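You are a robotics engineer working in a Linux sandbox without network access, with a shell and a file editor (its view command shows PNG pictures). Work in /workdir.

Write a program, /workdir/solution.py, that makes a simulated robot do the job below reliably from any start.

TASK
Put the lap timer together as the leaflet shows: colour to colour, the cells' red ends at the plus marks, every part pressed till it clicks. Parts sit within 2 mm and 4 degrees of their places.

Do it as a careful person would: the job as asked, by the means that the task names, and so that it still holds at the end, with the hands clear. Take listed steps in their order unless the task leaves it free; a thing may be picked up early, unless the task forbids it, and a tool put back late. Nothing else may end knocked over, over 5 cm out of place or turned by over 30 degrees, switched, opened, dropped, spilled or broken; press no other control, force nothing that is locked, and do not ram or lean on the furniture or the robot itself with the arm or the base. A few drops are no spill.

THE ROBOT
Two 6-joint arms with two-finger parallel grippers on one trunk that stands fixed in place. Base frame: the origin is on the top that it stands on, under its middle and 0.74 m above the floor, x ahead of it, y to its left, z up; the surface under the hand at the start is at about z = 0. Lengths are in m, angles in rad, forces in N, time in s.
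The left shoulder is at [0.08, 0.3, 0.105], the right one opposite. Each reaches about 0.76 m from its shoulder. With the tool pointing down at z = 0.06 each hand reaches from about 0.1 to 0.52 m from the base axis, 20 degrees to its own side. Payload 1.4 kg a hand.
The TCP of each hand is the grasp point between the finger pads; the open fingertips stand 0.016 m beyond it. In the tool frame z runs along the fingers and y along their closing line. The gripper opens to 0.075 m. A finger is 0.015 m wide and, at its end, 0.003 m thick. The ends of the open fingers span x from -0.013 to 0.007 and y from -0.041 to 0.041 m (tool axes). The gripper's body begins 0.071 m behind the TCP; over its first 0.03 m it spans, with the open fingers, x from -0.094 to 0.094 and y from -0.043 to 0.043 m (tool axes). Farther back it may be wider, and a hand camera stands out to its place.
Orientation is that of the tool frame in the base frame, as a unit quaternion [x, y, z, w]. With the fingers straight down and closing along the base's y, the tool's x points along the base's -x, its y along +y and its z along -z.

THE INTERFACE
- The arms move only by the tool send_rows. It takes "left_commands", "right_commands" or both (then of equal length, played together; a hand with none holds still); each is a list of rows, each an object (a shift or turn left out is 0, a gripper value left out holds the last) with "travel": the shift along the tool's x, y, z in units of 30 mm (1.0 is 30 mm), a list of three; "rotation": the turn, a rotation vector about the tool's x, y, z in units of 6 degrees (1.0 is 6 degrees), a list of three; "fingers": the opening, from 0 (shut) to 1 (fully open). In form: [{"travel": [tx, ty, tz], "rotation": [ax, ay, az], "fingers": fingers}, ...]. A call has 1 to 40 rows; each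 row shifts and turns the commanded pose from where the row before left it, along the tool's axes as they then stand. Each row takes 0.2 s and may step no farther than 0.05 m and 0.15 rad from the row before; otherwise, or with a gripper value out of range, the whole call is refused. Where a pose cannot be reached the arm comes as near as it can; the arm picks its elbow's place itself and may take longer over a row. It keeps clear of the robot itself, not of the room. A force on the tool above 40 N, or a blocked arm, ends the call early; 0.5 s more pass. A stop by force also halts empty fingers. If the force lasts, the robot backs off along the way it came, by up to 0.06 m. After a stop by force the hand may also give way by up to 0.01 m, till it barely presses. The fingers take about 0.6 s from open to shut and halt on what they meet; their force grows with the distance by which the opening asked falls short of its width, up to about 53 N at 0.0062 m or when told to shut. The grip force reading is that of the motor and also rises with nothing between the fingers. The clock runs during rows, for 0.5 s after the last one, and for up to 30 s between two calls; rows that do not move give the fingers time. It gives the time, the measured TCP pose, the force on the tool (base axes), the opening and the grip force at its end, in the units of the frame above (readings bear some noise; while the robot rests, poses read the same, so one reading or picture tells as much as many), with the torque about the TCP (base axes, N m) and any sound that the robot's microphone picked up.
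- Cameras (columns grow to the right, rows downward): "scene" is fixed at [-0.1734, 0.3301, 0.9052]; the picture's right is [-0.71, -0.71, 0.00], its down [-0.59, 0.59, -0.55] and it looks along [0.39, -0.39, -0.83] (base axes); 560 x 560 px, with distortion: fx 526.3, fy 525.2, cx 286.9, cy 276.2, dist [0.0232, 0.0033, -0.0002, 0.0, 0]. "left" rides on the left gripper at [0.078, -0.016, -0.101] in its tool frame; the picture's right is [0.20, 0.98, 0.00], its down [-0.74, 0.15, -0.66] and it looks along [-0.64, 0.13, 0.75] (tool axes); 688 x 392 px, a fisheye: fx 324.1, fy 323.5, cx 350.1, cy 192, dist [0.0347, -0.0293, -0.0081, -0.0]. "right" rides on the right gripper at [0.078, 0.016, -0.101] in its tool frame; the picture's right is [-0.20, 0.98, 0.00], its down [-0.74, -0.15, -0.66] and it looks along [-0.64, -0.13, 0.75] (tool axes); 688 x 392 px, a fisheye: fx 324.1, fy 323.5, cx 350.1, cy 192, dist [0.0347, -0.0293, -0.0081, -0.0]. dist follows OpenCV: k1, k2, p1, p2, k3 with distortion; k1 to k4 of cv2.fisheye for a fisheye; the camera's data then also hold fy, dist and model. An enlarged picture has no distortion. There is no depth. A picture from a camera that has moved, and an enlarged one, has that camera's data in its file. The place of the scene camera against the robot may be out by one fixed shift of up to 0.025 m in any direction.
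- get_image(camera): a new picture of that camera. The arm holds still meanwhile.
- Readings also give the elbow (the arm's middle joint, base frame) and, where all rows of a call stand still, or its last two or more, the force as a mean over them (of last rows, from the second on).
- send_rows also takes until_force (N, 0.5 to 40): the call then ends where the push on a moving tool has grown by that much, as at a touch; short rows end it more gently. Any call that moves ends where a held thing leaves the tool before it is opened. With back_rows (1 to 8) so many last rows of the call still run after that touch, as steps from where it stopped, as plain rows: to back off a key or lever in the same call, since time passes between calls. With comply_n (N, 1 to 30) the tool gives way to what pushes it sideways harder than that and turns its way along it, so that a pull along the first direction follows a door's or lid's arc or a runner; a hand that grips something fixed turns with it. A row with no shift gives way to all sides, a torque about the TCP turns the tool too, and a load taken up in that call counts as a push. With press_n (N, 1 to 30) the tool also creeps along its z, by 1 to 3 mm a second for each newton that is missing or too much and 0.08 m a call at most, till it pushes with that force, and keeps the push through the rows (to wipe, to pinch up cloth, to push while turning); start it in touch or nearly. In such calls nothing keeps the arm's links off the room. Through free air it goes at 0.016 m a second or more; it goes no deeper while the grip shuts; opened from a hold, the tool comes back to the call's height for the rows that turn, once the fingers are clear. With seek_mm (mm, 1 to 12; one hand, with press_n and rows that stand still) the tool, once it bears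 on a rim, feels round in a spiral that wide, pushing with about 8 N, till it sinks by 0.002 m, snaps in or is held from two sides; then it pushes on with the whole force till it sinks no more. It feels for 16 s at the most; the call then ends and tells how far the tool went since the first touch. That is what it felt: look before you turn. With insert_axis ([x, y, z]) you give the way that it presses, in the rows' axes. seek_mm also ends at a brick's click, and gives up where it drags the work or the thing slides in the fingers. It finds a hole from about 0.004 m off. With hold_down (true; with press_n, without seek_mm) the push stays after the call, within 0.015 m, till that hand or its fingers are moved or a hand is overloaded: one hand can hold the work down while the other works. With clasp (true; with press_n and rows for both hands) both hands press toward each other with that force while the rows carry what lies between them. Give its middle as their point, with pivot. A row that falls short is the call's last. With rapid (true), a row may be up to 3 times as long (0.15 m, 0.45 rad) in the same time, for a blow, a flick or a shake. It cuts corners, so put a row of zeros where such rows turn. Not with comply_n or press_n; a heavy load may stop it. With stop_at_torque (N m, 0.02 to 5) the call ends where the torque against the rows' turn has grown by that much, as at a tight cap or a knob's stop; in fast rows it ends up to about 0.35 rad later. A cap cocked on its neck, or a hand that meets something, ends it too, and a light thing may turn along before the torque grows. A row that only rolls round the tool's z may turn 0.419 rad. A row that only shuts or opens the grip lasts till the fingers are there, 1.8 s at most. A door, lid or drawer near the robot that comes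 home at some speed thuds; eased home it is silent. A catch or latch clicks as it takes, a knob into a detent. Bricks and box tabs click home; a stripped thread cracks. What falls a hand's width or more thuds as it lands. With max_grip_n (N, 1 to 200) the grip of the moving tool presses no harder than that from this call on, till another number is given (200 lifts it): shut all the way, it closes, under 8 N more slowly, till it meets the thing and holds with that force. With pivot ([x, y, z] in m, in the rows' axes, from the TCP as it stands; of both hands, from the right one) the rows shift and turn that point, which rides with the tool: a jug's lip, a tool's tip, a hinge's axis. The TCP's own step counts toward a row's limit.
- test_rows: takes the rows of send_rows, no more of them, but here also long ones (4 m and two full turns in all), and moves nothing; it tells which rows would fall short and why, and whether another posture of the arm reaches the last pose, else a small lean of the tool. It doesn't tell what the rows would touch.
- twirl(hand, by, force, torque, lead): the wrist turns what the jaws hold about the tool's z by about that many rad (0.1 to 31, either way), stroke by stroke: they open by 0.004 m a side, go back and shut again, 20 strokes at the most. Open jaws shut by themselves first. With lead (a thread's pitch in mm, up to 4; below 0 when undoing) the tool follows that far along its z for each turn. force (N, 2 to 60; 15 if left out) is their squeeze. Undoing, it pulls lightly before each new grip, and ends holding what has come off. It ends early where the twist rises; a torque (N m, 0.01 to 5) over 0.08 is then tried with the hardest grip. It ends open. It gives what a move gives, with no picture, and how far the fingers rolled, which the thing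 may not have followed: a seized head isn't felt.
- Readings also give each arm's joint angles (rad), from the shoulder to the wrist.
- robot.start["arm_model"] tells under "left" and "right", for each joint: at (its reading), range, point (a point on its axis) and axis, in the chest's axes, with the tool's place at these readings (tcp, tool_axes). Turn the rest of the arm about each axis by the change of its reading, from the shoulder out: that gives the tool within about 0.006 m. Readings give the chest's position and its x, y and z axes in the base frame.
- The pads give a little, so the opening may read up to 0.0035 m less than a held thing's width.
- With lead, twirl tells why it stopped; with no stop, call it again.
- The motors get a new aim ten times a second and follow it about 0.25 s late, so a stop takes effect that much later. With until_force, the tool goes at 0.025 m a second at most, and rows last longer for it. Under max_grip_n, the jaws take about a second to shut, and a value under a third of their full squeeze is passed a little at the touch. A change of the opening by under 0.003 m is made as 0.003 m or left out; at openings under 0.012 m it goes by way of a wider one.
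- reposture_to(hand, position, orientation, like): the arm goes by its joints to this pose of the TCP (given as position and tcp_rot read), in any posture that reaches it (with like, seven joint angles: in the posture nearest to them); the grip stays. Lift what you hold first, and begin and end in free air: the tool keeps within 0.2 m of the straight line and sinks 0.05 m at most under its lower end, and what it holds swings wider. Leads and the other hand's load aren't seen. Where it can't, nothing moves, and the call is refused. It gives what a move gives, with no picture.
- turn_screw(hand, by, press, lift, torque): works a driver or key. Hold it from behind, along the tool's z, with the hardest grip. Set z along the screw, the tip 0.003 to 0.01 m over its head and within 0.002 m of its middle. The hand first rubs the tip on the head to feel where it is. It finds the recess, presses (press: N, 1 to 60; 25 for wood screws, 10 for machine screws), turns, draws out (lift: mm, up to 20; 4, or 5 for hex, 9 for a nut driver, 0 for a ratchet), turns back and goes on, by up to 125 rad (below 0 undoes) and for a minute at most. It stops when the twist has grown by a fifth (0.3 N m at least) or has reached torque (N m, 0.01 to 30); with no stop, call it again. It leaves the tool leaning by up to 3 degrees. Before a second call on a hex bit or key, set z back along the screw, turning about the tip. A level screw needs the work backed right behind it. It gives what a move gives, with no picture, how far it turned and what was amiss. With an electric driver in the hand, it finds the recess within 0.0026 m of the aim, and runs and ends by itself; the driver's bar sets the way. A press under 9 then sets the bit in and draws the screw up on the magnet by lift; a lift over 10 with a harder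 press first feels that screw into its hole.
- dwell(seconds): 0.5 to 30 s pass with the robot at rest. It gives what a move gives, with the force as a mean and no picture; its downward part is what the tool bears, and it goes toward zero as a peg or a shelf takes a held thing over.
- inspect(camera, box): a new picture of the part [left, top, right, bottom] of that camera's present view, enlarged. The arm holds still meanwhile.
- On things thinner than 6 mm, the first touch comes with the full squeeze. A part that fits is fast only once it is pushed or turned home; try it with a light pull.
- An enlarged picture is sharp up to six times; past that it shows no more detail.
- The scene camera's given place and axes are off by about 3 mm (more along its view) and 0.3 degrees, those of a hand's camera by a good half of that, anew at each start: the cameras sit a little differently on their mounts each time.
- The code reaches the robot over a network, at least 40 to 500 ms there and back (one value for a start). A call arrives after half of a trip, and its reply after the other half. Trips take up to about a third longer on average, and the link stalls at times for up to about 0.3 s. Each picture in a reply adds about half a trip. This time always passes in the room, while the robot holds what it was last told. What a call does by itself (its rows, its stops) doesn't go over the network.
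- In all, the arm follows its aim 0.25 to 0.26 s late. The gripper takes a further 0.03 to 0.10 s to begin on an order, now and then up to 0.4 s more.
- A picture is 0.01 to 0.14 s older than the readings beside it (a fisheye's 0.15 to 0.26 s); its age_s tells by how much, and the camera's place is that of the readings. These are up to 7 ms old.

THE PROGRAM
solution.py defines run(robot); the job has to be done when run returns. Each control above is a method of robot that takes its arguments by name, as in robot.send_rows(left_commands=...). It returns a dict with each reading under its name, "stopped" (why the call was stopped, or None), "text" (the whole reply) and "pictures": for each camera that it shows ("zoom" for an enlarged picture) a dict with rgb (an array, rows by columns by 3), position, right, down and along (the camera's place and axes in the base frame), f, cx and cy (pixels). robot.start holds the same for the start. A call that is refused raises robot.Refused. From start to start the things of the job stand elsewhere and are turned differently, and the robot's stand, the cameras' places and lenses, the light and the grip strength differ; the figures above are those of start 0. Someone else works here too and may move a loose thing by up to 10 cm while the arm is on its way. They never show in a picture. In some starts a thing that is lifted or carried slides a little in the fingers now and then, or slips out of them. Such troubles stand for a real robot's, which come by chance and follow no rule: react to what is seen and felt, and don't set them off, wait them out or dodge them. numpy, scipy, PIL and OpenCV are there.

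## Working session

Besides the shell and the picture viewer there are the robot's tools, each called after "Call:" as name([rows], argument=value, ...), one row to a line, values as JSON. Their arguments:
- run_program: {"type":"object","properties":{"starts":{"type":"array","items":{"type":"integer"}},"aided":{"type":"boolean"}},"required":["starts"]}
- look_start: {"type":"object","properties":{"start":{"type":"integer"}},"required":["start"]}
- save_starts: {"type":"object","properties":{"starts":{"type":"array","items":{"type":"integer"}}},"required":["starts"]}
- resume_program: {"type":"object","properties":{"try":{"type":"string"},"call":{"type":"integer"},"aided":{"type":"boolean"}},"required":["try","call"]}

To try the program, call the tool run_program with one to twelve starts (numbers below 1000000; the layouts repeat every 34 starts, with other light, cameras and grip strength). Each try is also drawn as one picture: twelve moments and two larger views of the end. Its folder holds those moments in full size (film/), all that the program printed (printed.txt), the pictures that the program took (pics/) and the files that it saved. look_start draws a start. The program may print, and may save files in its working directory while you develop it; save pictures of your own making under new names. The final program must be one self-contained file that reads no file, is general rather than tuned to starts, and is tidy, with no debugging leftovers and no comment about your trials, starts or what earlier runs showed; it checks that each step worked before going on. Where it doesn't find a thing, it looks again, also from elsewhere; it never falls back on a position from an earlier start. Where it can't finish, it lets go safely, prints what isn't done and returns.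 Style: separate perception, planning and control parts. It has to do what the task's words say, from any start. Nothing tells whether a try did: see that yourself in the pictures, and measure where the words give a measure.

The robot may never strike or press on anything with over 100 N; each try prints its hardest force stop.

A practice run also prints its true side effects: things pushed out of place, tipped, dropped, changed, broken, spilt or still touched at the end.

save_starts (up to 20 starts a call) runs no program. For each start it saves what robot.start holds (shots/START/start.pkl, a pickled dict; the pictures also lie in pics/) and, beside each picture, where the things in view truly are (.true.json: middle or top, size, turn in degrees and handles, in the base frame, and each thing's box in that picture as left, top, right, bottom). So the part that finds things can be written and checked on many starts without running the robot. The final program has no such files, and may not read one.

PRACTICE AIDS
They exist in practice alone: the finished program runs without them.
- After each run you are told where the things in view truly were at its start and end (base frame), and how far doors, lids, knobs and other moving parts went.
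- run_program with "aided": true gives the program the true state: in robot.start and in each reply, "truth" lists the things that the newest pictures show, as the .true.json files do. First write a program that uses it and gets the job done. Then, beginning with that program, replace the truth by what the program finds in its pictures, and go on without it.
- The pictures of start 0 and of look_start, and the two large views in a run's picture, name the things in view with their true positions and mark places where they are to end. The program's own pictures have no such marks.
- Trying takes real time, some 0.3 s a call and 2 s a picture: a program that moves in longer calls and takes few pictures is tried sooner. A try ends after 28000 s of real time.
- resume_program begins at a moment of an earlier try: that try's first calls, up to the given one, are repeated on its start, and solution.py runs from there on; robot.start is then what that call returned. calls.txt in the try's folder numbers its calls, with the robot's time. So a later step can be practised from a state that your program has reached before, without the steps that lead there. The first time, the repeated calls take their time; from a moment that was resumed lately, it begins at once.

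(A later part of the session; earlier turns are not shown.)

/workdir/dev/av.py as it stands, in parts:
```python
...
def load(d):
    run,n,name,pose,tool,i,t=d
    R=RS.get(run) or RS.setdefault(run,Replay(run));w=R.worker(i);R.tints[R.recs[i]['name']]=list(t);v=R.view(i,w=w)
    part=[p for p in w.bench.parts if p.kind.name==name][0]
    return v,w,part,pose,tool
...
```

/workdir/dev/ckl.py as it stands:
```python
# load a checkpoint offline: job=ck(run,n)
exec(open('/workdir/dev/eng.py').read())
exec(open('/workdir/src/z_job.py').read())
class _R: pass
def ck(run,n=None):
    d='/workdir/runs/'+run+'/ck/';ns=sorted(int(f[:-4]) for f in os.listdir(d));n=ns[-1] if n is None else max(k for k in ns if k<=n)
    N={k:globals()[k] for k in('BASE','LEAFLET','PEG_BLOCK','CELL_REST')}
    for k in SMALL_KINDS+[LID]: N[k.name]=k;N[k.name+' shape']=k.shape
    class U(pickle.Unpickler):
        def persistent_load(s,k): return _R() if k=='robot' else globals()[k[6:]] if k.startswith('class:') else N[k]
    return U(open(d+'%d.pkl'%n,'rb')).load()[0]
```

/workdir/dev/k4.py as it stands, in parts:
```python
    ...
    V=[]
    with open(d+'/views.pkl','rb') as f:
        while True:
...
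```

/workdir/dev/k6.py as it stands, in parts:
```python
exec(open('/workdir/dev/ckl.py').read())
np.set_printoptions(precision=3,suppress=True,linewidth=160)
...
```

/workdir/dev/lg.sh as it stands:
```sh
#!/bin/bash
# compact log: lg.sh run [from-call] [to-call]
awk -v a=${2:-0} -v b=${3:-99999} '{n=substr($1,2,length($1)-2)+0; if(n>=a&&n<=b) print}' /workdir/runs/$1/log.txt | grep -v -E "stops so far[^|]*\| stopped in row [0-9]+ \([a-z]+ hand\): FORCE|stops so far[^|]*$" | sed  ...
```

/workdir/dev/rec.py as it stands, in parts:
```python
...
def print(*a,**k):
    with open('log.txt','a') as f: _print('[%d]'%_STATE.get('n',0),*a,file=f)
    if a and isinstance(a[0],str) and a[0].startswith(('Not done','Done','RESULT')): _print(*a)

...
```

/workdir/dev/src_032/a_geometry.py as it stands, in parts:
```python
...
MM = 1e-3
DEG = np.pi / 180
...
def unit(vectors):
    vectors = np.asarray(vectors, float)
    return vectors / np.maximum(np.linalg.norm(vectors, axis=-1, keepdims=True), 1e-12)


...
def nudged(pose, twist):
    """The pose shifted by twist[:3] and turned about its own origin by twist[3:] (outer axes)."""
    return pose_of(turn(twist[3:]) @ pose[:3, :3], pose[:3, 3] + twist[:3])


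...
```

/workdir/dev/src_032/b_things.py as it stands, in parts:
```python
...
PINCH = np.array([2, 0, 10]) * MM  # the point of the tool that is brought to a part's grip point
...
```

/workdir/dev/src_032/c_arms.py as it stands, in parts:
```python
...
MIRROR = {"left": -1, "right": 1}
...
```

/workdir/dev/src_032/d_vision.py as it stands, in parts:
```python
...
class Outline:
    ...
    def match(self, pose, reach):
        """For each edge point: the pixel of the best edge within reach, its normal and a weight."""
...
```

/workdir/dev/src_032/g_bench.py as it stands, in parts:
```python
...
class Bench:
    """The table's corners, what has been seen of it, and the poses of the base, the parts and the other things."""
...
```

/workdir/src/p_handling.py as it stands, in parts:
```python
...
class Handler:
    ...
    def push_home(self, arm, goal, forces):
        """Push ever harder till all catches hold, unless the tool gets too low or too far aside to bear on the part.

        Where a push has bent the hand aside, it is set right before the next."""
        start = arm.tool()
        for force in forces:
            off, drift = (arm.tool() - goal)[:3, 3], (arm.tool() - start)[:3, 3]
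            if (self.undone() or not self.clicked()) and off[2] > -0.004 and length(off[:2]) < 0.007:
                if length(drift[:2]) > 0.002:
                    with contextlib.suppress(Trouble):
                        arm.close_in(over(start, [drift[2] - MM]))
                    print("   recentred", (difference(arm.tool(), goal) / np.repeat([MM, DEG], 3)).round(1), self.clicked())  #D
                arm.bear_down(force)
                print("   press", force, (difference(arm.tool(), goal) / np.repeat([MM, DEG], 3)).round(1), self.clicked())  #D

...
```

Call:
run_program(starts=[139,148,151,165])

```text
start 139: the program ran to its end; ended at 1514 s after 766 calls; force stops 0; side effects: none; picture: runs/036_start139/film.png
truly, at the start (base frame, m): red receiver middle [0.3, 0.274, 0.011], turned 88.0 degrees; yellow receiver middle [0.408, -0.037, 0.011], turned 72.0 degrees; green receiver middle [0.404, 0.038, 0.011], turned -46.0 degrees; blue receiver middle [0.417, -0.156, 0.011], turned 10.0 degrees; purple cell middle [0.091, -0.452, 0.009], turned 103.0 degrees; purple cell middle [0.262, -0.39, 0.013], turned -110.0 degrees; processor module middle [0.277, -0.55, 0.014], turned -178.0 degrees; grey timer lid middle [0.47, -0.467, 0.024], turned 169.0 degrees; red stub aerial middle [0.083, -0.122, 0.008], turned 27.0 degrees; yellow stub aerial middle [0.16, 0.046, 0.008], turned 120.0 degrees; green stub aerial middle [0.103, 0.04, 0.008], turned 147.0 degrees; blue stub aerial middle [0.213, -0.001, 0.008], turned 11.0 degrees; orange menu knob middle [0.423, -0.23, 0.008], turned -57.0 degrees; cell rest middle [0.238, -0.382, 0.004], turned -110.0 degrees; timer base middle [0.25, -0.17, 0.016], turned -90.0 degrees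; leaflet middle [0.561, -0.134, 0.133], turned -90.0 degrees
truly, at the end (base frame, m): red receiver middle [0.284, -0.098, 0.037], turned -91.0 degrees; yellow receiver middle [0.284, -0.146, 0.037], turned -90.0 degrees; green receiver middle [0.284, -0.194, 0.037], turned -90.0 degrees; processor module middle [0.216, -0.17, 0.036], turned -90.0 degrees; grey timer lid middle [0.25, -0.17, 0.037], turned -90.0 degrees; red stub aerial middle [0.292, -0.098, 0.08], turned -149.0 degrees; yellow stub aerial middle [0.292, -0.146, 0.08], turned -15.0 degrees; green stub aerial middle [0.292, -0.194, 0.08], turned -174.0 degrees; blue stub aerial middle [0.292, -0.242, 0.08], turned -134.0 degrees; orange menu knob middle [0.21, -0.17, 0.054], turned -71.0 degrees; cell rest middle [0.237, -0.382, 0.004], turned -110.0 degrees; timer base middle [0.25, -0.17, 0.016], turned -90.0 degrees; peg block middle [0.33, 0.085, 0.011], turned -90.0 degrees; leaflet middle [0.561, -0.134, 0.133], turned -90.0 degrees
RESULT [] troubles 0 cpu 286

start 148: the program ran to its end; ended at 1348 s after 744 calls; force stops 0; side effects: none; picture: runs/036_start148/film.png
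truly, at the start (base frame, m): red receiver middle [0.153, 0.117, 0.011], turned -147.0 degrees; yellow receiver middle [0.297, 0.272, 0.011], turned -13.0 degrees; green receiver middle [0.45, 0.124, 0.011], turned -26.0 degrees; blue receiver middle [0.424, -0.08, 0.011], turned -97.0 degrees; purple cell middle [0.139, -0.149, 0.009], turned -17.0 degrees; purple cell middle [0.296, -0.256, 0.013], turned -77.0 degrees; processor module middle [0.156, -0.018, 0.014], turned 106.0 degrees; grey timer lid middle [0.489, -0.419, 0.024], turned 57.0 degrees; red stub aerial middle [0.264, 0.091, 0.008], turned 86.0 degrees; yellow stub aerial middle [0.313, 0.238, 0.008], turned -170.0 degrees; green stub aerial middle [0.396, 0.044, 0.008], turned 68.0 degrees; blue stub aerial middle [0.156, 0.078, 0.008], turned 131.0 degrees; orange menu knob middle [0.257, -0.341, 0.008], turned -70.0 degrees; peg block middle [0.384, 0.197, 0.011], turned -88.0 degrees; cell rest middle [0.272, -0.261, 0.004], turned -77.0 degrees; timer base middle [0.3, -0.07, 0.016], turned -90.0 degrees
truly, at the end (base frame, m): red receiver middle [0.334, 0.002, 0.037], turned -90.0 degrees; yellow receiver middle [0.334, -0.046, 0.037], turned -89.0 degrees; green receiver middle [0.334, -0.094, 0.037], turned -90.0 degrees; blue receiver middle [0.334, -0.142, 0.037], turned -90.0 degrees; processor module middle [0.266, -0.07, 0.036], turned -90.0 degrees; grey timer lid middle [0.3, -0.07, 0.037], turned -90.0 degrees; red stub aerial middle [0.342, 0.002, 0.08], turned 10.0 degrees; yellow stub aerial middle [0.342, -0.046, 0.08], turned 39.0 degrees; green stub aerial middle [0.342, -0.094, 0.08], turned 173.0 degrees; blue stub aerial middle [0.342, -0.142, 0.08], turned -134.0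 degrees; orange menu knob middle [0.26, -0.07, 0.054], turned -25.0 degrees; cell rest middle [0.272, -0.261, 0.004], turned -77.0 degrees; peg block middle [0.384, 0.197, 0.011], turned -88.0 degrees; timer base middle [0.3, -0.07, 0.016], turned -90.0 degrees
RESULT [] troubles 0 cpu 287

start 151: the program ran to its end; ended at 1668 s after 865 calls; force stops 0; side effects: none; picture: runs/036_start151/film.png
truly, at the start (base frame, m): red receiver middle [0.164, 0.229, 0.011], turned -41.0 degrees; yellow receiver middle [0.471, 0.325, 0.011], turned 83.0 degrees; green receiver middle [0.304, 0.45, 0.011], turned -17.0 degrees; blue receiver middle [0.467, 0.369, 0.011], turned -129.0 degrees; purple cell middle [0.116, -0.092, 0.009], turned 180.0 degrees; purple cell middle [0.268, -0.153, 0.009], turned -35.0 degrees; grey timer lid middle [0.466, -0.149, 0.024], turned 14.0 degrees; red stub aerial middle [0.421, 0.35, 0.008], turned -11.0 degrees; yellow stub aerial middle [0.466, 0.276, 0.008], turned 127.0 degrees; green stub aerial middle [0.211, 0.301, 0.008], turned 74.0 degrees; blue stub aerial middle [0.326, 0.551, 0.008], turned 113.0 degrees; orange menu knob middle [0.255, -0.189, 0.008], turned 135.0 degrees; peg block middle [0.38, 0.385, 0.011], turned -90.0 degrees; timer base middle [0.3, 0.13, 0.016], turned -90.0 degrees; leaflet middle [0.609, 0.17, 0.133], turned -90.0 degrees; cell rest middle [0.27, -0.053, 0.004], turned -101.0 degrees
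truly, at the end (base frame, m): red receiver middle [0.334, 0.202, 0.037], turned -90.0 degrees; yellow receiver middle [0.334, 0.154, 0.037], turned -90.0 degrees; green receiver middle [0.334, 0.106, 0.037], turned -90.0 degrees; blue receiver middle [0.334, 0.058, 0.037], turned -89.0 degrees; processor module middle [0.266, 0.13, 0.036], turned -90.0 degrees; grey timer lid middle [0.3, 0.13, 0.037], turned -90.0 degrees; red stub aerial middle [0.342, 0.202, 0.08], turned -170.0 degrees; yellow stub aerial middle [0.342, 0.154, 0.08], turned -105.0 degrees; green stub aerial middle [0.342, 0.106, 0.08], turned 166.0 degrees; blue stub aerial middle [0.342, 0.058, 0.08], turned -16.0 degrees; orange menu knob middle [0.26, 0.13, 0.054], turned 125.0 degrees; timer base middle [0.3, 0.13, 0.016], turned -90.0 degrees; peg block middle [0.38, 0.385, 0.011], turned -90.0 degrees; cell rest middle [0.27, -0.053, 0.004], turned -101.0 degrees; leaflet middle [0.609, 0.17, 0.133], turned -90.0 degrees
RESULT [] troubles 0 cpu 339

start 165: the program ran to its end; ended at 1652 s after 795 calls; force stops 0; side effects: none; picture: runs/036_start165/film.png
truly, at the start (base frame, m): red receiver middle [0.064, 0.105, 0.011], turned -113.0 degrees; yellow receiver middle [0.297, 0.476, 0.011], turned 127.0 degrees; green receiver middle [0.448, 0.327, 0.011], turned 25.0 degrees; blue receiver middle [0.126, 0.066, 0.011], turned -22.0 degrees; purple cell middle [0.197, -0.348, 0.009], turned -12.0 degrees; purple cell middle [0.182, -0.127, 0.013], turned -83.0 degrees; processor module middle [0.42, -0.044, 0.014], turned 22.0 degrees; grey timer lid middle [0.46, -0.32, 0.024], turned -123.0 degrees; red stub aerial middle [0.213, 0.206, 0.008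], turned 96.0 degrees; yellow stub aerial middle [0.287, 0.419, 0.008], turned -35.0 degrees; green stub aerial middle [0.292, 0.208, 0.008], turned -177.0 degrees; blue stub aerial middle [0.248, 0.432, 0.008], turned 108.0 degrees; orange menu knob middle [0.297, -0.375, 0.008], turned -149.0 degrees; peg block middle [0.38, 0.285, 0.011], turned -90.0 degrees; leaflet middle [0.59, 0.088, 0.133], turned -90.0 degrees; timer base middle [0.3, 0.03, 0.016], turned -90.0 degrees
truly, at the end (base frame, m): red receiver middle [0.334, 0.102, 0.037], turned -90.0 degrees; yellow receiver middle [0.334, 0.054, 0.037], turned -90.0 degrees; green receiver middle [0.334, 0.006, 0.037], turned -90.0 degrees; blue receiver middle [0.334, -0.042, 0.037], turned -91.0 degrees; processor module middle [0.266, 0.03, 0.036], turned -91.0 degrees; grey timer lid middle [0.3, 0.03, 0.037], turned -90.0 degrees; red stub aerial middle [0.342, 0.102, 0.08], turned 165.0 degrees; yellow stub aerial middle [0.342, 0.054, 0.08], turned 120.0 degrees; green stub aerial middle [0.342, 0.006, 0.08], turned 34.0 degrees; blue stub aerial middle [0.342, -0.042, 0.08], turned -136.0 degrees; orange menu knob middle [0.26, 0.03, 0.054], turned -149.0 degrees; peg block middle [0.38, 0.285, 0.011], turned -90.0 degrees; cell rest middle [0.157, -0.13, 0.004], turned -83.0 degrees; timer base middle [0.3, 0.03, 0.016], turned -90.0 degrees; leaflet middle [0.59, 0.088, 0.133], turned -90.0 degrees
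RESULT [] troubles 0 cpu 317
```

```bash
cd /workdir && for d in runs/036_*; do echo $(basename $d) snaps $(grep -o "snap" $d/log.txt | wc -l) pops $(grep -o "pop" $d/log.txt | wc -l) regrips $(grep -c regrip $d/log.txt) prods $(grep -c "prod touch" $d/log.txt) seeks $(grep -c "seek \[" $d/log.txt) takes $(grep -c " take " $d/log.txt) recentred $(grep -c recentred $d/log.txt); done; for d in runs/036_*; do awk '/ seat /{printf "\n%s %s: ",$3,$4} /press [0-9]/{gsub(/[][]/," ");printf "%s(%s,%s,%s)%s ",$3,$4,$5,$6,$NF} /seek \[/{printf "seek:%s ",$NF} /touch \[/{printf "t:%s ",$NF}' $d/log.txt; done | cut -c1-150
```

```text
036_start139 snaps 13 pops 0 regrips 0 prods 0 seeks 0 takes 27 recentred 0
036_start148 snaps 13 pops 0 regrips 0 prods 0 seeks 0 takes 26 recentred 0
036_start151 snaps 13 pops 0 regrips 0 prods 0 seeks 1 takes 30 recentred 0
036_start165 snaps 13 pops 0 regrips 0 prods 0 seeks 1 takes 28 recentred 0

blue receiver: t:False 12(-0.3,-0.1,-1.7)True 
yellow receiver: t:False 12(1.2,-0.8,-2.)True 
green receiver: t:True 
red receiver: t:False 12(-0.,0.,-1.8)True 
cell right: t:True 
cell right: t:False 12(-0.1,-0.2,0.2)True 
processor right: t:False 12(0.2,-0.7,1.3)False 18(0.3,-0.9,0.1)True 
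lid right: t:False 12(0.3,-0.2,-0.4)False 18(0.1,-0.5,-0.6)False 24(-0.7,-0.1,-1.8)True 
red aerial: t:False 12(0.4,-0.8,-1.2)True 
green aerial: t:False 12(-0.1,0.1,-2.6)True 
yellow aerial: t:False 12(-0.6,-0.5,-0.1)False 18(-1.2,-0.1,-1.4)True 
blue aerial: t:False 12(-0.4,-0.,-0.8)False 18(-0.5,-0.2,-2.)True 
knob right: t:True 
green receiver: t:False 12(0.,0.1,-1.2)True 
yellow receiver: t:False 12(-0.1,0.8,-0.2)False 18(-0.1,1.1,-2.1)True 
red receiver: t:False 12(0.1,0.6,-1.3)True 
blue receiver: t:False 12(-0.5,-0.1,-1.5)True 
cell right: t:True 
cell right: t:True 
processor left: t:False 12(-1.1,1.1,0.5)False 18(-0.9,1.7,-1.)True 
lid right: t:False 12(-0.3,-1.,1.4)False 18(-0.2,-0.8,-0.5)True 
green aerial: t:False 12(-1.1,-0.3,-1.7)True 
red aerial: t:False 12(0.6,-0.1,-2.5)False 18(0.1,-0.4,-4.)True 
blue aerial: t:False 12(-0.7,-0.4,-0.9)False 18(-0.9,-0.7,-2.3)True 
yellow aerial: t:False 12(-1.1,-0.6,-1.1)True 
knob right: t:False 12(-0.3,-1.3,1.7)False 18(0.,-1.9,-0.)True 
red receiver: t:False 12(-0.1,0.2,-1.4)True 
blue receiver: t:False 12(0.3,-0.1,-0.5)False 18(0.1,-0.2,-1.8)True 
green receiver: t:False 12(-0.7,-0.7,-1.1)True 
yellow receiver: t:False 12(0.2,1.3,-0.8)True 
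cell left: t:True 
cell left: t:False 12(0.1,0.6,1.6)True 
processor left: t:False 12(-0.2,0.5,1.7)False 18(-0.5,0.6,0.4)True 
lid right: t:False seek:False 12(-1.3,0.4,0.1)False 18(-1.2,-0.8,-1.8)True 
yellow aerial: t:False 12(-0.1,-0.3,-1.9)True 
green aerial: t:False 12(-1.3,-1.1,-0.1)False 18(-1.5,-0.4,-1.6)True 
red aerial: t:False 12(0.3,1.1,-1.2)True 
blue aerial: t:False 12(-0.,-0.2,-2.1)False 18(-1.,-0.2,-3.4)True 
knob right: t:False 12(-0.4,-2.,-0.5)False 18(-0.8,-2.2,-2.3)True 
green receiver: t:False 12(0.4,0.7,-2.)True 
red receiver: t:False 12(0.8,0.9,-1.6)True 
yellow receiver: t:False seek:False 12(0.5,0.2,-1.9)False 18(0.1,0.3,-2.8)True 
blue receiver: t:False 12(-1.5,0.8,-1.6)True 
cell right: t:True 
cell right: t:True 
processor right: t:False 12(-0.4,-0.,0.3)False 18(-1.4,-0.4,-1.4)True 
lid right: t:False 12(-0.7,-1.4,0.1)False 18(-1.1,-2.,-1.7)True 
blue aerial: t:False 12(0.5,1.7,-0.6)False 18(0.5,1.9,-2.)True 
yellow aerial: t:False 12(-0.3,1.2,-2.2)True 
green aerial: t:False 12(-1.1,0.5,-0.8)False 18(-1.6,0.5,-2.4)True 
red aerial: t:False 12(-0.8,1.,0.1)False 18(-0.8,1.5,-1.5)True 
knob right: t:False 12(-1.5,-1.,0.)True 
```

```bash
cd /workdir && sed -i 's/off\[2\] > -0.004 and length(off\[:2\]) < 0.007/off[2] > -0.006 and length(off[:2]) < 0.007/' src/p_handling.py && grep -n "Trouble" runs/032_start105/log.txt runs/032_start106/log.txt | cut -c1-150; for r in 105 106; do echo "#$r"; grep -E "take green aerial|set down|seat green aerial|again and again|== green aerial held" runs/032_start$r/log.txt | awk '/green aerial/{f=1} f' | grep -v "==" | tr -s ' ' | cut -c1-150 | head -24; done
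```

```text
runs/032_start105/log.txt:93:[293] Trouble: the yellow receiver does not click
runs/032_start105/log.txt:101:[310] Trouble: the yellow receiver does not click
runs/032_start105/log.txt:104:[316] Trouble: the yellow receiver is not on its seat
runs/032_start105/log.txt:109:[375] Trouble: the yellow receiver is not where it was seen
runs/032_start105/log.txt:140:[453] Trouble: the yellow receiver is not where it was seen
runs/032_start105/log.txt:145:[469] Trouble: the yellow receiver is not where it was seen
runs/032_start105/log.txt:152:[569] Trouble: nothing round the yellow receiver can be moved
runs/032_start105/log.txt:156:[575] Trouble: the yellow receiver is not where it was seen
runs/032_start105/log.txt:216:[710] Trouble: the processor is not where it was seen
runs/032_start105/log.txt:322:[974] Trouble: the green aerial has been taken up again and again
runs/032_start105/log.txt:359:[1053] Trouble: the yellow aerial did not go into its seat
runs/032_start106/log.txt:43:[167] Trouble: the green receiver is not where it was seen
runs/032_start106/log.txt:102:[298] Trouble: the left arm was stopped: stopped in row 26 (left hand): the held thing left the tool; the commanded pose
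runs/032_start106/log.txt:279:[708] Trouble: the blue aerial did not go into its seat
runs/032_start106/log.txt:291:[725] Trouble: the blue aerial did not go into its seat
runs/032_start106/log.txt:343:[859] Trouble: the green aerial has been taken up again and again
runs/032_start106/log.txt:381:[952] Trouble: the right arm was stopped: stopped in row 7 (right hand): the held thing left the tool; the commanded pos
#105
[863] take green aerial right cost 6.7 tool [0.093 0.021 0.019] [ 0.222 0. -0.975] w 0.018 0.032
[876] set down right cost 6.5 tool [0.119 0.13 0.016] [ 0.212 0.007 -0.977] up [0.999 0. 0.04 ]
[883] take green aerial right cost 3.9 tool [0.115 0.131 0.019] [-0.599 0. -0.801] w 0.018 0.032
[897] set down right cost 3.1 tool [0.147 0.127 0.061] [ 0.608 0.002 -0.794] up [0. 0. 1.]
[907] take green aerial right cost 6.5 tool [0.115 0.148 0.019] [ 0.223 0. -0.975] w 0.018 0.032
[920] set down right cost 6.3 tool [0.119 0.13 0.016] [ 0.197 0.001 -0.98 ] up [0.999 0. 0.04 ]
[927] take green aerial right cost 3.9 tool [0.115 0.13 0.019] [-0.597 0. -0.802] w 0.018 0.032
[941] set down right cost 3.4 tool [0.132 0.129 0.061] [ 0.613 0.001 -0.79 ] up [0. 0. 1.]
[953] take green aerial left cost 4.7 tool [0.184 0.13 0.017] [ 0.475 0. -0.88 ] w 0.018 0.032
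[966] set down left cost 4.4 tool [0.223 0.14 0.062] [-0.865 0.001 -0.503] up [0. 0. 1.]
[974] Trouble: the green aerial has been taken up again and again
[978] take green aerial right cost 0.6 tool [0.225 0.14 0.066] [ 0.282 -0.008 -0.959] w 0.018 0.032
[992] seat green aerial right cost 0.1 tool [ 0.292 -0.199 0.111] [ 0.284 0.004 -0.959] w 0.018 0.032
[1022] set down left cost 3.6 tool [0.113 0.084 0.065] [-0.864 -0.018 -0.504] up [0. 0. 1.]
[1089] set down left cost 3.4 tool [ 0.252 -0.001 0.064] [-0.906 0.008 -0.424] up [0. 0. 1.]
#106
[748] take green aerial left cost 4.2 tool [0.344 0.548 0.018] [-0.675 -0. -0.738] w 0.018 0.032
[762] set down left cost 3.4 tool [0.393 0.584 0.064] [ 0.561 0.006 -0.828] up [0. 0. 1.]
[772] take green aerial left cost 6.8 tool [0.394 0.58 0.017] [ 0.122 0. -0.993] w 0.014 0.028
[786] set down left cost 6.8 tool [0.345 0.571 0.019] [ 0.128 -0.003 -0.992] up [0.999 0. 0.04 ]
[793] take green aerial left cost 4.0 tool [0.312 0.589 0.019] [-0.669 -0. -0.743] w 0.018 0.032
[806] set down left cost 3.1 tool [0.364 0.584 0.063] [ 0.497 0.005 -0.867] up [0. 0. 1.]
[816] take green aerial left cost 6.8 tool [0.391 0.559 0.019] [ 0.197 -0. -0.98 ] w 0.018 0.032
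[829] set down left cost 7.1 tool [0.283 0.589 0.016] [ 0.193 -0.01 -0.981] up [0.999 0. 0.04 ]
[836] take green aerial left cost 4.3 tool [0.279 0.592 0.02 ] [-0.595 -0. -0.803] w 0.018 0.032
[849] set down left cost 3.4 tool [0.322 0.574 0.064] [ 0.634 0.006 -0.773] up [0. 0. 1.]
[859] Trouble: the green aerial has been taken up again and again
[862] take green aerial left cost 7.6 tool [0.328 0.567 0.018] [ 0.153 0. -0.988] w 0.014 0.028
[876] set down left cost 7.4 tool [0.213 0.512 0.016] [ 0.085 0.011 -0.996] up [0.999 0. 0.04 ]
[884] take green aerial left cost 4.3 tool [0.172 0.529 0.018] [ 0.52 0. -0.854] w 0.018 0.032
[899] set down left cost 3.7 tool [0.254 0.463 0.064] [-0.817 0.02 -0.576] up [0. 0. 1.]
[909] take green aerial left cost 1.0 tool [0.257 0.461 0.066] [ 0.277 -0.002 -0.961] w 0.018 0.032
[923] seat green aerial left cost 0.1 tool [0.339 0.104 0.112] [ 0.28 0.013 -0.96 ] w 0.018 0.032
```

```bash
cd /workdir && cat > dev/k7.py <<'E'
import glob,re,numpy as np
out=[]
for d in sorted(glob.glob('/workdir/runs/03[126]_*')+glob.glob('/workdir/runs/02[4-7]_*')):
    try: L=open(d+'/log.txt').read().splitlines()
    except: continue
    pend={};name=None;inh=None
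    for l in L:
        m=re.match(r'\[(\d+)\]\s+(.*)',l)
        if not m: continue
        n,t=int(m[1]),m[2]
        vec=lambda:[np.array(x.split(),float) for x in re.findall(r'\[([^\]]*)\]',t)]
        if t.startswith('take '):
            name=re.match(r'take (.*) (left|right)',t)[1];v=vec()
            if name in pend: e=pend.pop(name);e['ok']=v[0][2]>0.045;out.append(e)
            tk=v[1][0]
        if t.startswith('in hand'): inh=t
        if t.startswith('set down') and 'aerial' in name:
            v=vec()
            if v[2][2]>0.9 and v[0][2]>0.04: pend[name]=dict(run=d[-12:],n=n,lean=v[1][0],z=v[0][2],tk=tk,inh=inh,xy=v[0][:2],side=t.split()[2])
for lo,hi in ((-1,-.8),(-.8,-.6),(-.6,-.3),(-.3,.3),(.3,.55),(.55,.7),(.7,.85),(.85,1)):
    B=[e for e in out if lo<=e['lean']<hi];print(lo,hi,len(B),'fell',sum(not e['ok'] for e in B))
for e in out:
    if not e['ok']: print(e['run'],e['n'],e['side'],e['xy'],e['z'],e['lean'],'took',e['tk'],' '.join(e['inh'].split()))
E
python dev/k7.py
```

```text
-1 -0.8 38 fell 0
-0.8 -0.6 0 fell 0
-0.6 -0.3 0 fell 0
-0.3 0.3 19 fell 0
0.3 0.55 2 fell 2
0.55 0.7 20 fell 10
0.7 0.85 70 fell 0
0.85 1 14 fell 0
/024_start22 565 right [0.261 0.099] 0.062 0.55 took -0.689 in hand 213 198 q0.46 f0.96 [ 9.7 -0.8 6.5 0.1 11.6 0.1]
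/025_start24 716 left [0.44 0.19] 0.068 0.576 took -0.607 in hand 234 201 q0.59 f0.92 [10. -0.1 14.9 -0.1 14.7 -0.1]
/025_start26 604 left [0.44  0.178] 0.067 0.544 took -0.687 in hand 320 262 q0.80 f0.97 [ 8.7 0.2 11. -0.2 12.4 -0.1]
/027_start29 784 left [0.299 0.197] 0.065 0.557 took -0.668 in hand 211 143 q0.54 f0.92 [ 8.8 -1. 8.4 -0.1 11.1 -0.1]
032_start104 766 left [ 0.432 -0.023] 0.064 0.553 took -0.679 in hand 306 267 q0.68 f0.98 [10. 1.7 7.3 -0.4 11.3 -0.3]
032_start105 897 right [0.147 0.127] 0.061 0.608 took -0.599 in hand 283 176 q0.61 f0.97 [ 9.7 -0.7 7.7 -0. 12.3 -0. ]
032_start105 941 right [0.132 0.129] 0.061 0.613 took -0.597 in hand 254 197 q0.52 f0.97 [ 9.9 -1.1 8.1 0.1 12.4 0.1]
032_start106 762 left [0.393 0.584] 0.064 0.561 took -0.675 in hand 299 220 q0.69 f0.99 [ 8.8 -0.1 6.7 -0. 11.1 -0. ]
032_start106 806 left [0.364 0.584] 0.063 0.497 took -0.669 in hand 248 127 q0.53 f0.96 [11.8 0.2 7.9 0. 14.9 0. ]
032_start106 849 left [0.322 0.574] 0.064 0.634 took -0.595 in hand 229 180 q0.47 f0.99 [ 8.5 -0.4 7.7 -0. 10.8 -0. ]
032_start116 617 right [ 0.443 -0.046] 0.064 0.556 took -0.611 in hand 218 72 q0.45 f0.98 [12.2 -0.2 10. 0. 16. 0. ]
036_start139 570 right [0.086 0.108] 0.064 0.572 took -0.674 in hand 270 70 q0.59 f0.98 [ 7.5 -1.3 5.5 0.2 10.2 0.1]
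```

```bash
cd /workdir && cat >> dev/k7.py <<'E'
print()
for e in sorted(out,key=lambda e:e['tk']):
    x=np.array(re.findall(r'\[([^\]]*)\]',e['inh'])[0].split(),float)
    if e['ok'] and (-.8<e['tk']<-.5 and abs(x[4])>2.5 or abs(x[4])>5): print(e['run'],e['n'],e['side'],e['lean'],'took',e['tk'],' '.join(e['inh'].split()))
print(sum(-.8<e['tk']<-.5 for e in out))
E
python dev/k7.py | tail -n +21; cat dev/sh.py | head -40; W=150 dev/lg.sh 036_start139 556 582
```

```text
/031_start64 680 left 0.702 took -0.68 in hand 212 15 q0.44 f0.96 [11.1 2. 6.2 0.1 13.1 0.1]
/024_start17 692 left 0.593 took -0.676 in hand 313 57 q0.67 f0.98 [ 6.7 1.3 4.4 -0.1 8.6 -0.1]
/025_start25 682 left 0.592 took -0.673 in hand 346 314 q0.88 f0.95 [ 7.4 0.2 5.3 -0. 8.7 -0. ]
/031_start93 582 left 0.612 took -0.669 in hand 337 115 q0.70 f0.97 [6.3 1.4 3.6 0. 7.3 0.1]
/024_start18 632 left 0.606 took -0.665 in hand 277 14 q0.59 f0.98 [ 5.2 1.7 3.8 -0.1 7.5 -0. ]
032_start121 727 left 0.732 took -0.607 in hand 201 197 q0.48 f0.84 [ 2.4 0.3 2.9 -0.4 2.9 -0.4]
036_start151 798 left 0.819 took -0.547 in hand 201 200 q0.42 f0.93 [10. 0.3 9.2 -0. 13.4 -0. ]
91
# show recorded views with the recorded state drawn: sh.py run n1 n2 ... [size]
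exec(open('/workdir/dev/eng.py').read())
args=sys.argv[1:];size=600;plain='plain' in args;args=[a for a in args if a!='plain']
if args[-1].startswith('s'): size=int(args.pop()[1:])
ims=[];R=None
for a in args:
    if 'start' in a: R=Replay(a);continue
    i=R.find(int(a));[R.view(j) for j in range(max(0,i-8),i)];w=R.worker(i);v=R.view(i,w=w);s=size/v.size[0];im=canvas(v,s)
    if not plain:
        for sh,p in w.bench.things(): draw(im,v,sh,p,s,others=[t for t in w.bench.things() if t[0] is not sh])
        for k,l in w.loads.items():
            if l: draw(im,v,l.part.kind.shape,w.arms[k].tool()@l.in_hand,s)
    ims.append(label(im,a+' '+v.name))
n=min(len(ims),max(1,1900//size));ims+=[ims[0]*0]*(-len(ims)%n)
cv2.imwrite('/workdir/v/sh.png',np.vstack([np.hstack(ims[k:k+n]) for k in range(0,len(ims),n)]))
[557] examine green aerial [716, 719, 718, 252, 261, -152, -201] q0.84 f0.93 [0.5 -0.5 2.6 -0. 0.3 -0.1]
[557] take green aerial right cost 3.9 tool [0.106 0.129 0.018] [-0.674 -0. -0.738] w 0.018 0.032
[565] sank [-0.3 -0.8 0.5 -0. 0.1 -0.1] width 0.0163
[567] in hand 270 70 q0.59 f0.98 [7.5 -1.3 5.5 0.2 10.2 0.1]
[567] == green aerial held t 1146 cpu 240
[570] set down right cost 3.1 tool [0.086 0.108 0.064] [0.572 0.002 -0.82] up [0. 0. 1.]
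[573] == green aerial loose t 1160 cpu 242
[577] examine green aerial [-465, -192, 1081, 1083, 116, -199, -259] q0.83 f0.98 [15.1 -6.4 7.1 -42.8 -74.7 1.]
```

```bash
cd /workdir && python dev/sh.py 036_start139 567 032_start105 893 032_start106 758 s600 && cp v/sh.png v/sh1.png && python dev/sh.py 036_start139 567 032_start105 893 032_start106 758 plain s600 && python -c "
import cv2,numpy as np
cv2.imwrite('/workdir/v/sh2.png',np.vstack([cv2.imread('/workdir/v/sh1.png'),cv2.imread('/workdir/v/sh.png')]))"; grep -n "class Sighting" -A48 src/e_finding.py
```

```text
180:class Sighting:
181-    """A part fitted to a view, with measures of how well it accounts for what is seen."""
182-
183-    def __init__(self, view, kind, guess, others, belief=None, reach=0.005):
184-        middle = guess[:3, :3] @ kind.shape.middle
185-        if belief is None:
186-            perched = kind is LID or support(carry(guess, kind.shape.points), others).max() > MM
187-            belief = stiffness((12, 12, 8 if perched else 3), (12, 12, 15) if perched else (4, 4, 15), about=middle)
188-        scale = view.scale(guess[:3, 3] + middle)
189-        self.kind, self.view = kind, view
190-        self.fit = Fit([view], kind.shape, guess, belief, max(5.0, reach * scale), others=others,
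191-                       count=600 if kind is LID else 260)
192-        self.pose = self.fit.pose
193-        self.fill, area, self.share = agreement(view, kind.shape, self.pose, others)
194-        self.merit = (self.fill - 0.45) * area + 6 * (self.fit.quality - 0.45) * self.fit.extent / MM
195-        self.fair = (self.fit.quality > 0.45 and self.fill > 0.6 and self.fit.quality + self.fill > 1.26
196-                     and self.share > 0.4 and self.fit.count > 15)
197-        self.good = self.fair and self.fit.quality > 0.58 and self.fill > 0.68
198-
199-
200-def recognise(view, kinds, pixel, others):
201-    """Sightings of the ways in which a part of these kinds may lie at a pixel."""
202-    rays = view.rays([pixel])
203-    depth, number, _, _ = view.first_hit([(shape, raised(pose, 0.012)) for shape, pose in others], rays)
204-    level = max(view.eye[2] + rays[0, 2] * depth[0] - 0.012, 0) if np.isfinite(depth[0]) else 0
205-    hidden = view.cover([thing for i, thing in enumerate(others) if not level or i != number[0]] + view.blockers)
206-    sightings = [Sighting(view, kind, guess, others) for kind in kinds
207-                 for guess in poses_by_colour(view, kind, pixel, hidden, level)[:8 if level else 5]]
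208-    for first in sorted(sightings, key=lambda sighting: -sighting.merit)[:2]:
209-        sightings += [Sighting(view, first.kind, first.pose @ twin, others) for twin in first.kind.twins]
210-    return sightings
211-
212-
213-def best_of(sightings):
214-    best = max(sightings, key=lambda sighting: sighting.merit, default=None)
215-    return best if best and best.fair else None
216-
217-
218-def find_parts(view, kinds, others, grounds, wanted):
219-    """Sightings of parts of these kinds, on the table where `wanted` (a test on points) holds or on those
220-    of the other things that are `grounds`; and the spots of their colours that remain unexplained."""
221-    found, others, riddles = [], list(others), []
222-    margin = 0.004 * view.scale(view.on_level(view.size / 2, 0))
223-    claimed = view.cover([thing for thing in others if thing[0] not in grounds] + view.blockers, margin)
224-    busy = view.cover([thing for thing in others if thing[0] in grounds], margin)
225-    patches = [(area, colour, pixel) for colour in sorted({key for kind in kinds for key in kind.keys})
226-               for pixel, area in blobs(view, colour, claimed, busy)
227-               if 50 < area < 2000 and wanted(view.on_level(pixel, 0.012))]
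228-    for _, colour, pixel in sorted(patches, key=lambda patch: (patch[1] not in VIVID, -patch[0]))[:20]:
```

View /workdir/v/sh2.png

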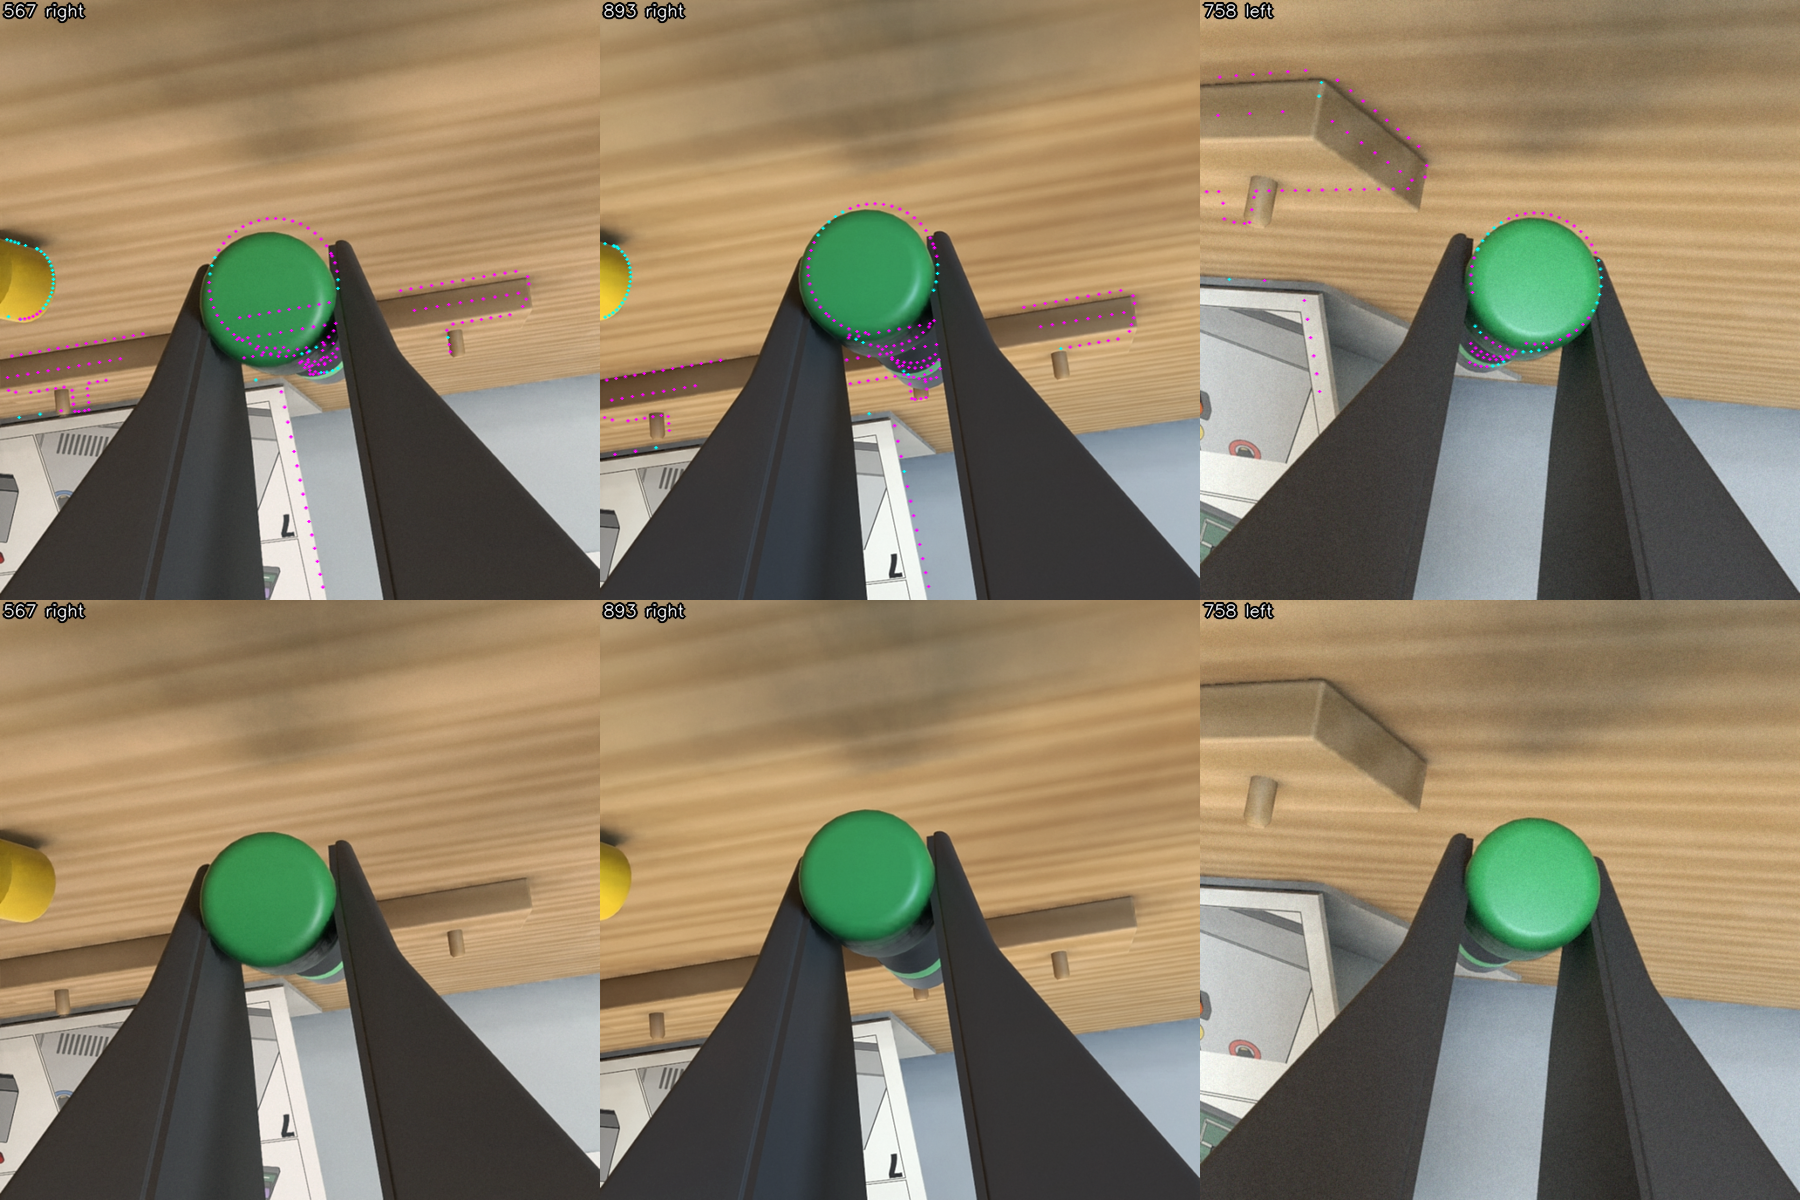

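```bash
cd /workdir && cat > dev/k8.py <<'E'
exec(open('/workdir/dev/ckl.py').read())
import glob,re
out=[];parts=Bench().parts
for d in sorted(glob.glob('/workdir/runs/03[126]_*')+glob.glob('/workdir/runs/02[4-7]_*')):
    V={}
    try: f=open(d+'/views.pkl','rb')
    except: continue
    while True:
        try: v=pickle.load(f);V[v['n']]=(v['name'],v['loads'])
        except EOFError: break
    for l in open(d+'/log.txt'):
        m=re.match(r'\[(\d+)\]\s+in hand (\S+) (\S+) q(\S+) f(\S+) \[(.*)\]',l)
        if not m or int(m[1]) not in V: continue
        side,loads=V[int(m[1])];i,ih,w=loads[side];k=parts[i].kind
        if not k.round: continue
        x=np.array(m[6].split(),float);cam=np.array([.078,.016*MIRROR[side],-.101])
        new=nudged(ih,x*np.repeat([MM,DEG],3))
        ang=lambda p:np.degrees(np.arccos(abs(unit(PINCH-cam)@p[:3,2])))
        out.append((k.name.split()[-1],ang(ih),ang(new),x[4],float(m[4]),d[-12:],m[1],m[2],m[3]))
for kind in('aerial','cell','knob'):
  print(kind)
  for lo,hi in((0,10),(10,15),(15,20),(20,25),(25,30),(30,40),(40,91)):
    B=[e for e in out if e[0]==kind and lo<=e[1]<hi]
    if B: print(' ',lo,hi,len(B),'big',[(round(e[1]),round(e[2]),round(e[3])) for e in B if abs(e[3])>4.5])
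E
python dev/k8.py
```

```text
aerial
  0 10 4 big []
  10 15 52 big [(12, 7, 9), (12, 7, 8), (13, 7, 12), (13, 7, 9), (13, 7, 12), (12, 6, 11), (12, 8, 13), (13, 8, 7), (12, 6, 11), (13, 7, 11), (12, 8, 15), (13, 7, 10)]
  15 20 106 big [(17, 7, 15), (17, 7, 13), (17, 7, 12), (17, 7, 12), (17, 9, 11), (17, 7, 16), (17, 6, 15)]
  20 25 15 big [(22, 10, 13)]
  25 30 96 big []
  30 40 17 big []
  40 91 216 big [(56, 69, -13)]
cell
  25 30 4 big []
  30 40 10 big []
  40 91 138 big [(86, 87, -7)]
knob
  0 10 13 big [(9, 28, 34)]
  15 20 2 big []
  20 25 1 big []
  25 30 6 big [(25, 9, -30)]
  30 40 44 big []
  40 91 17 big []
```

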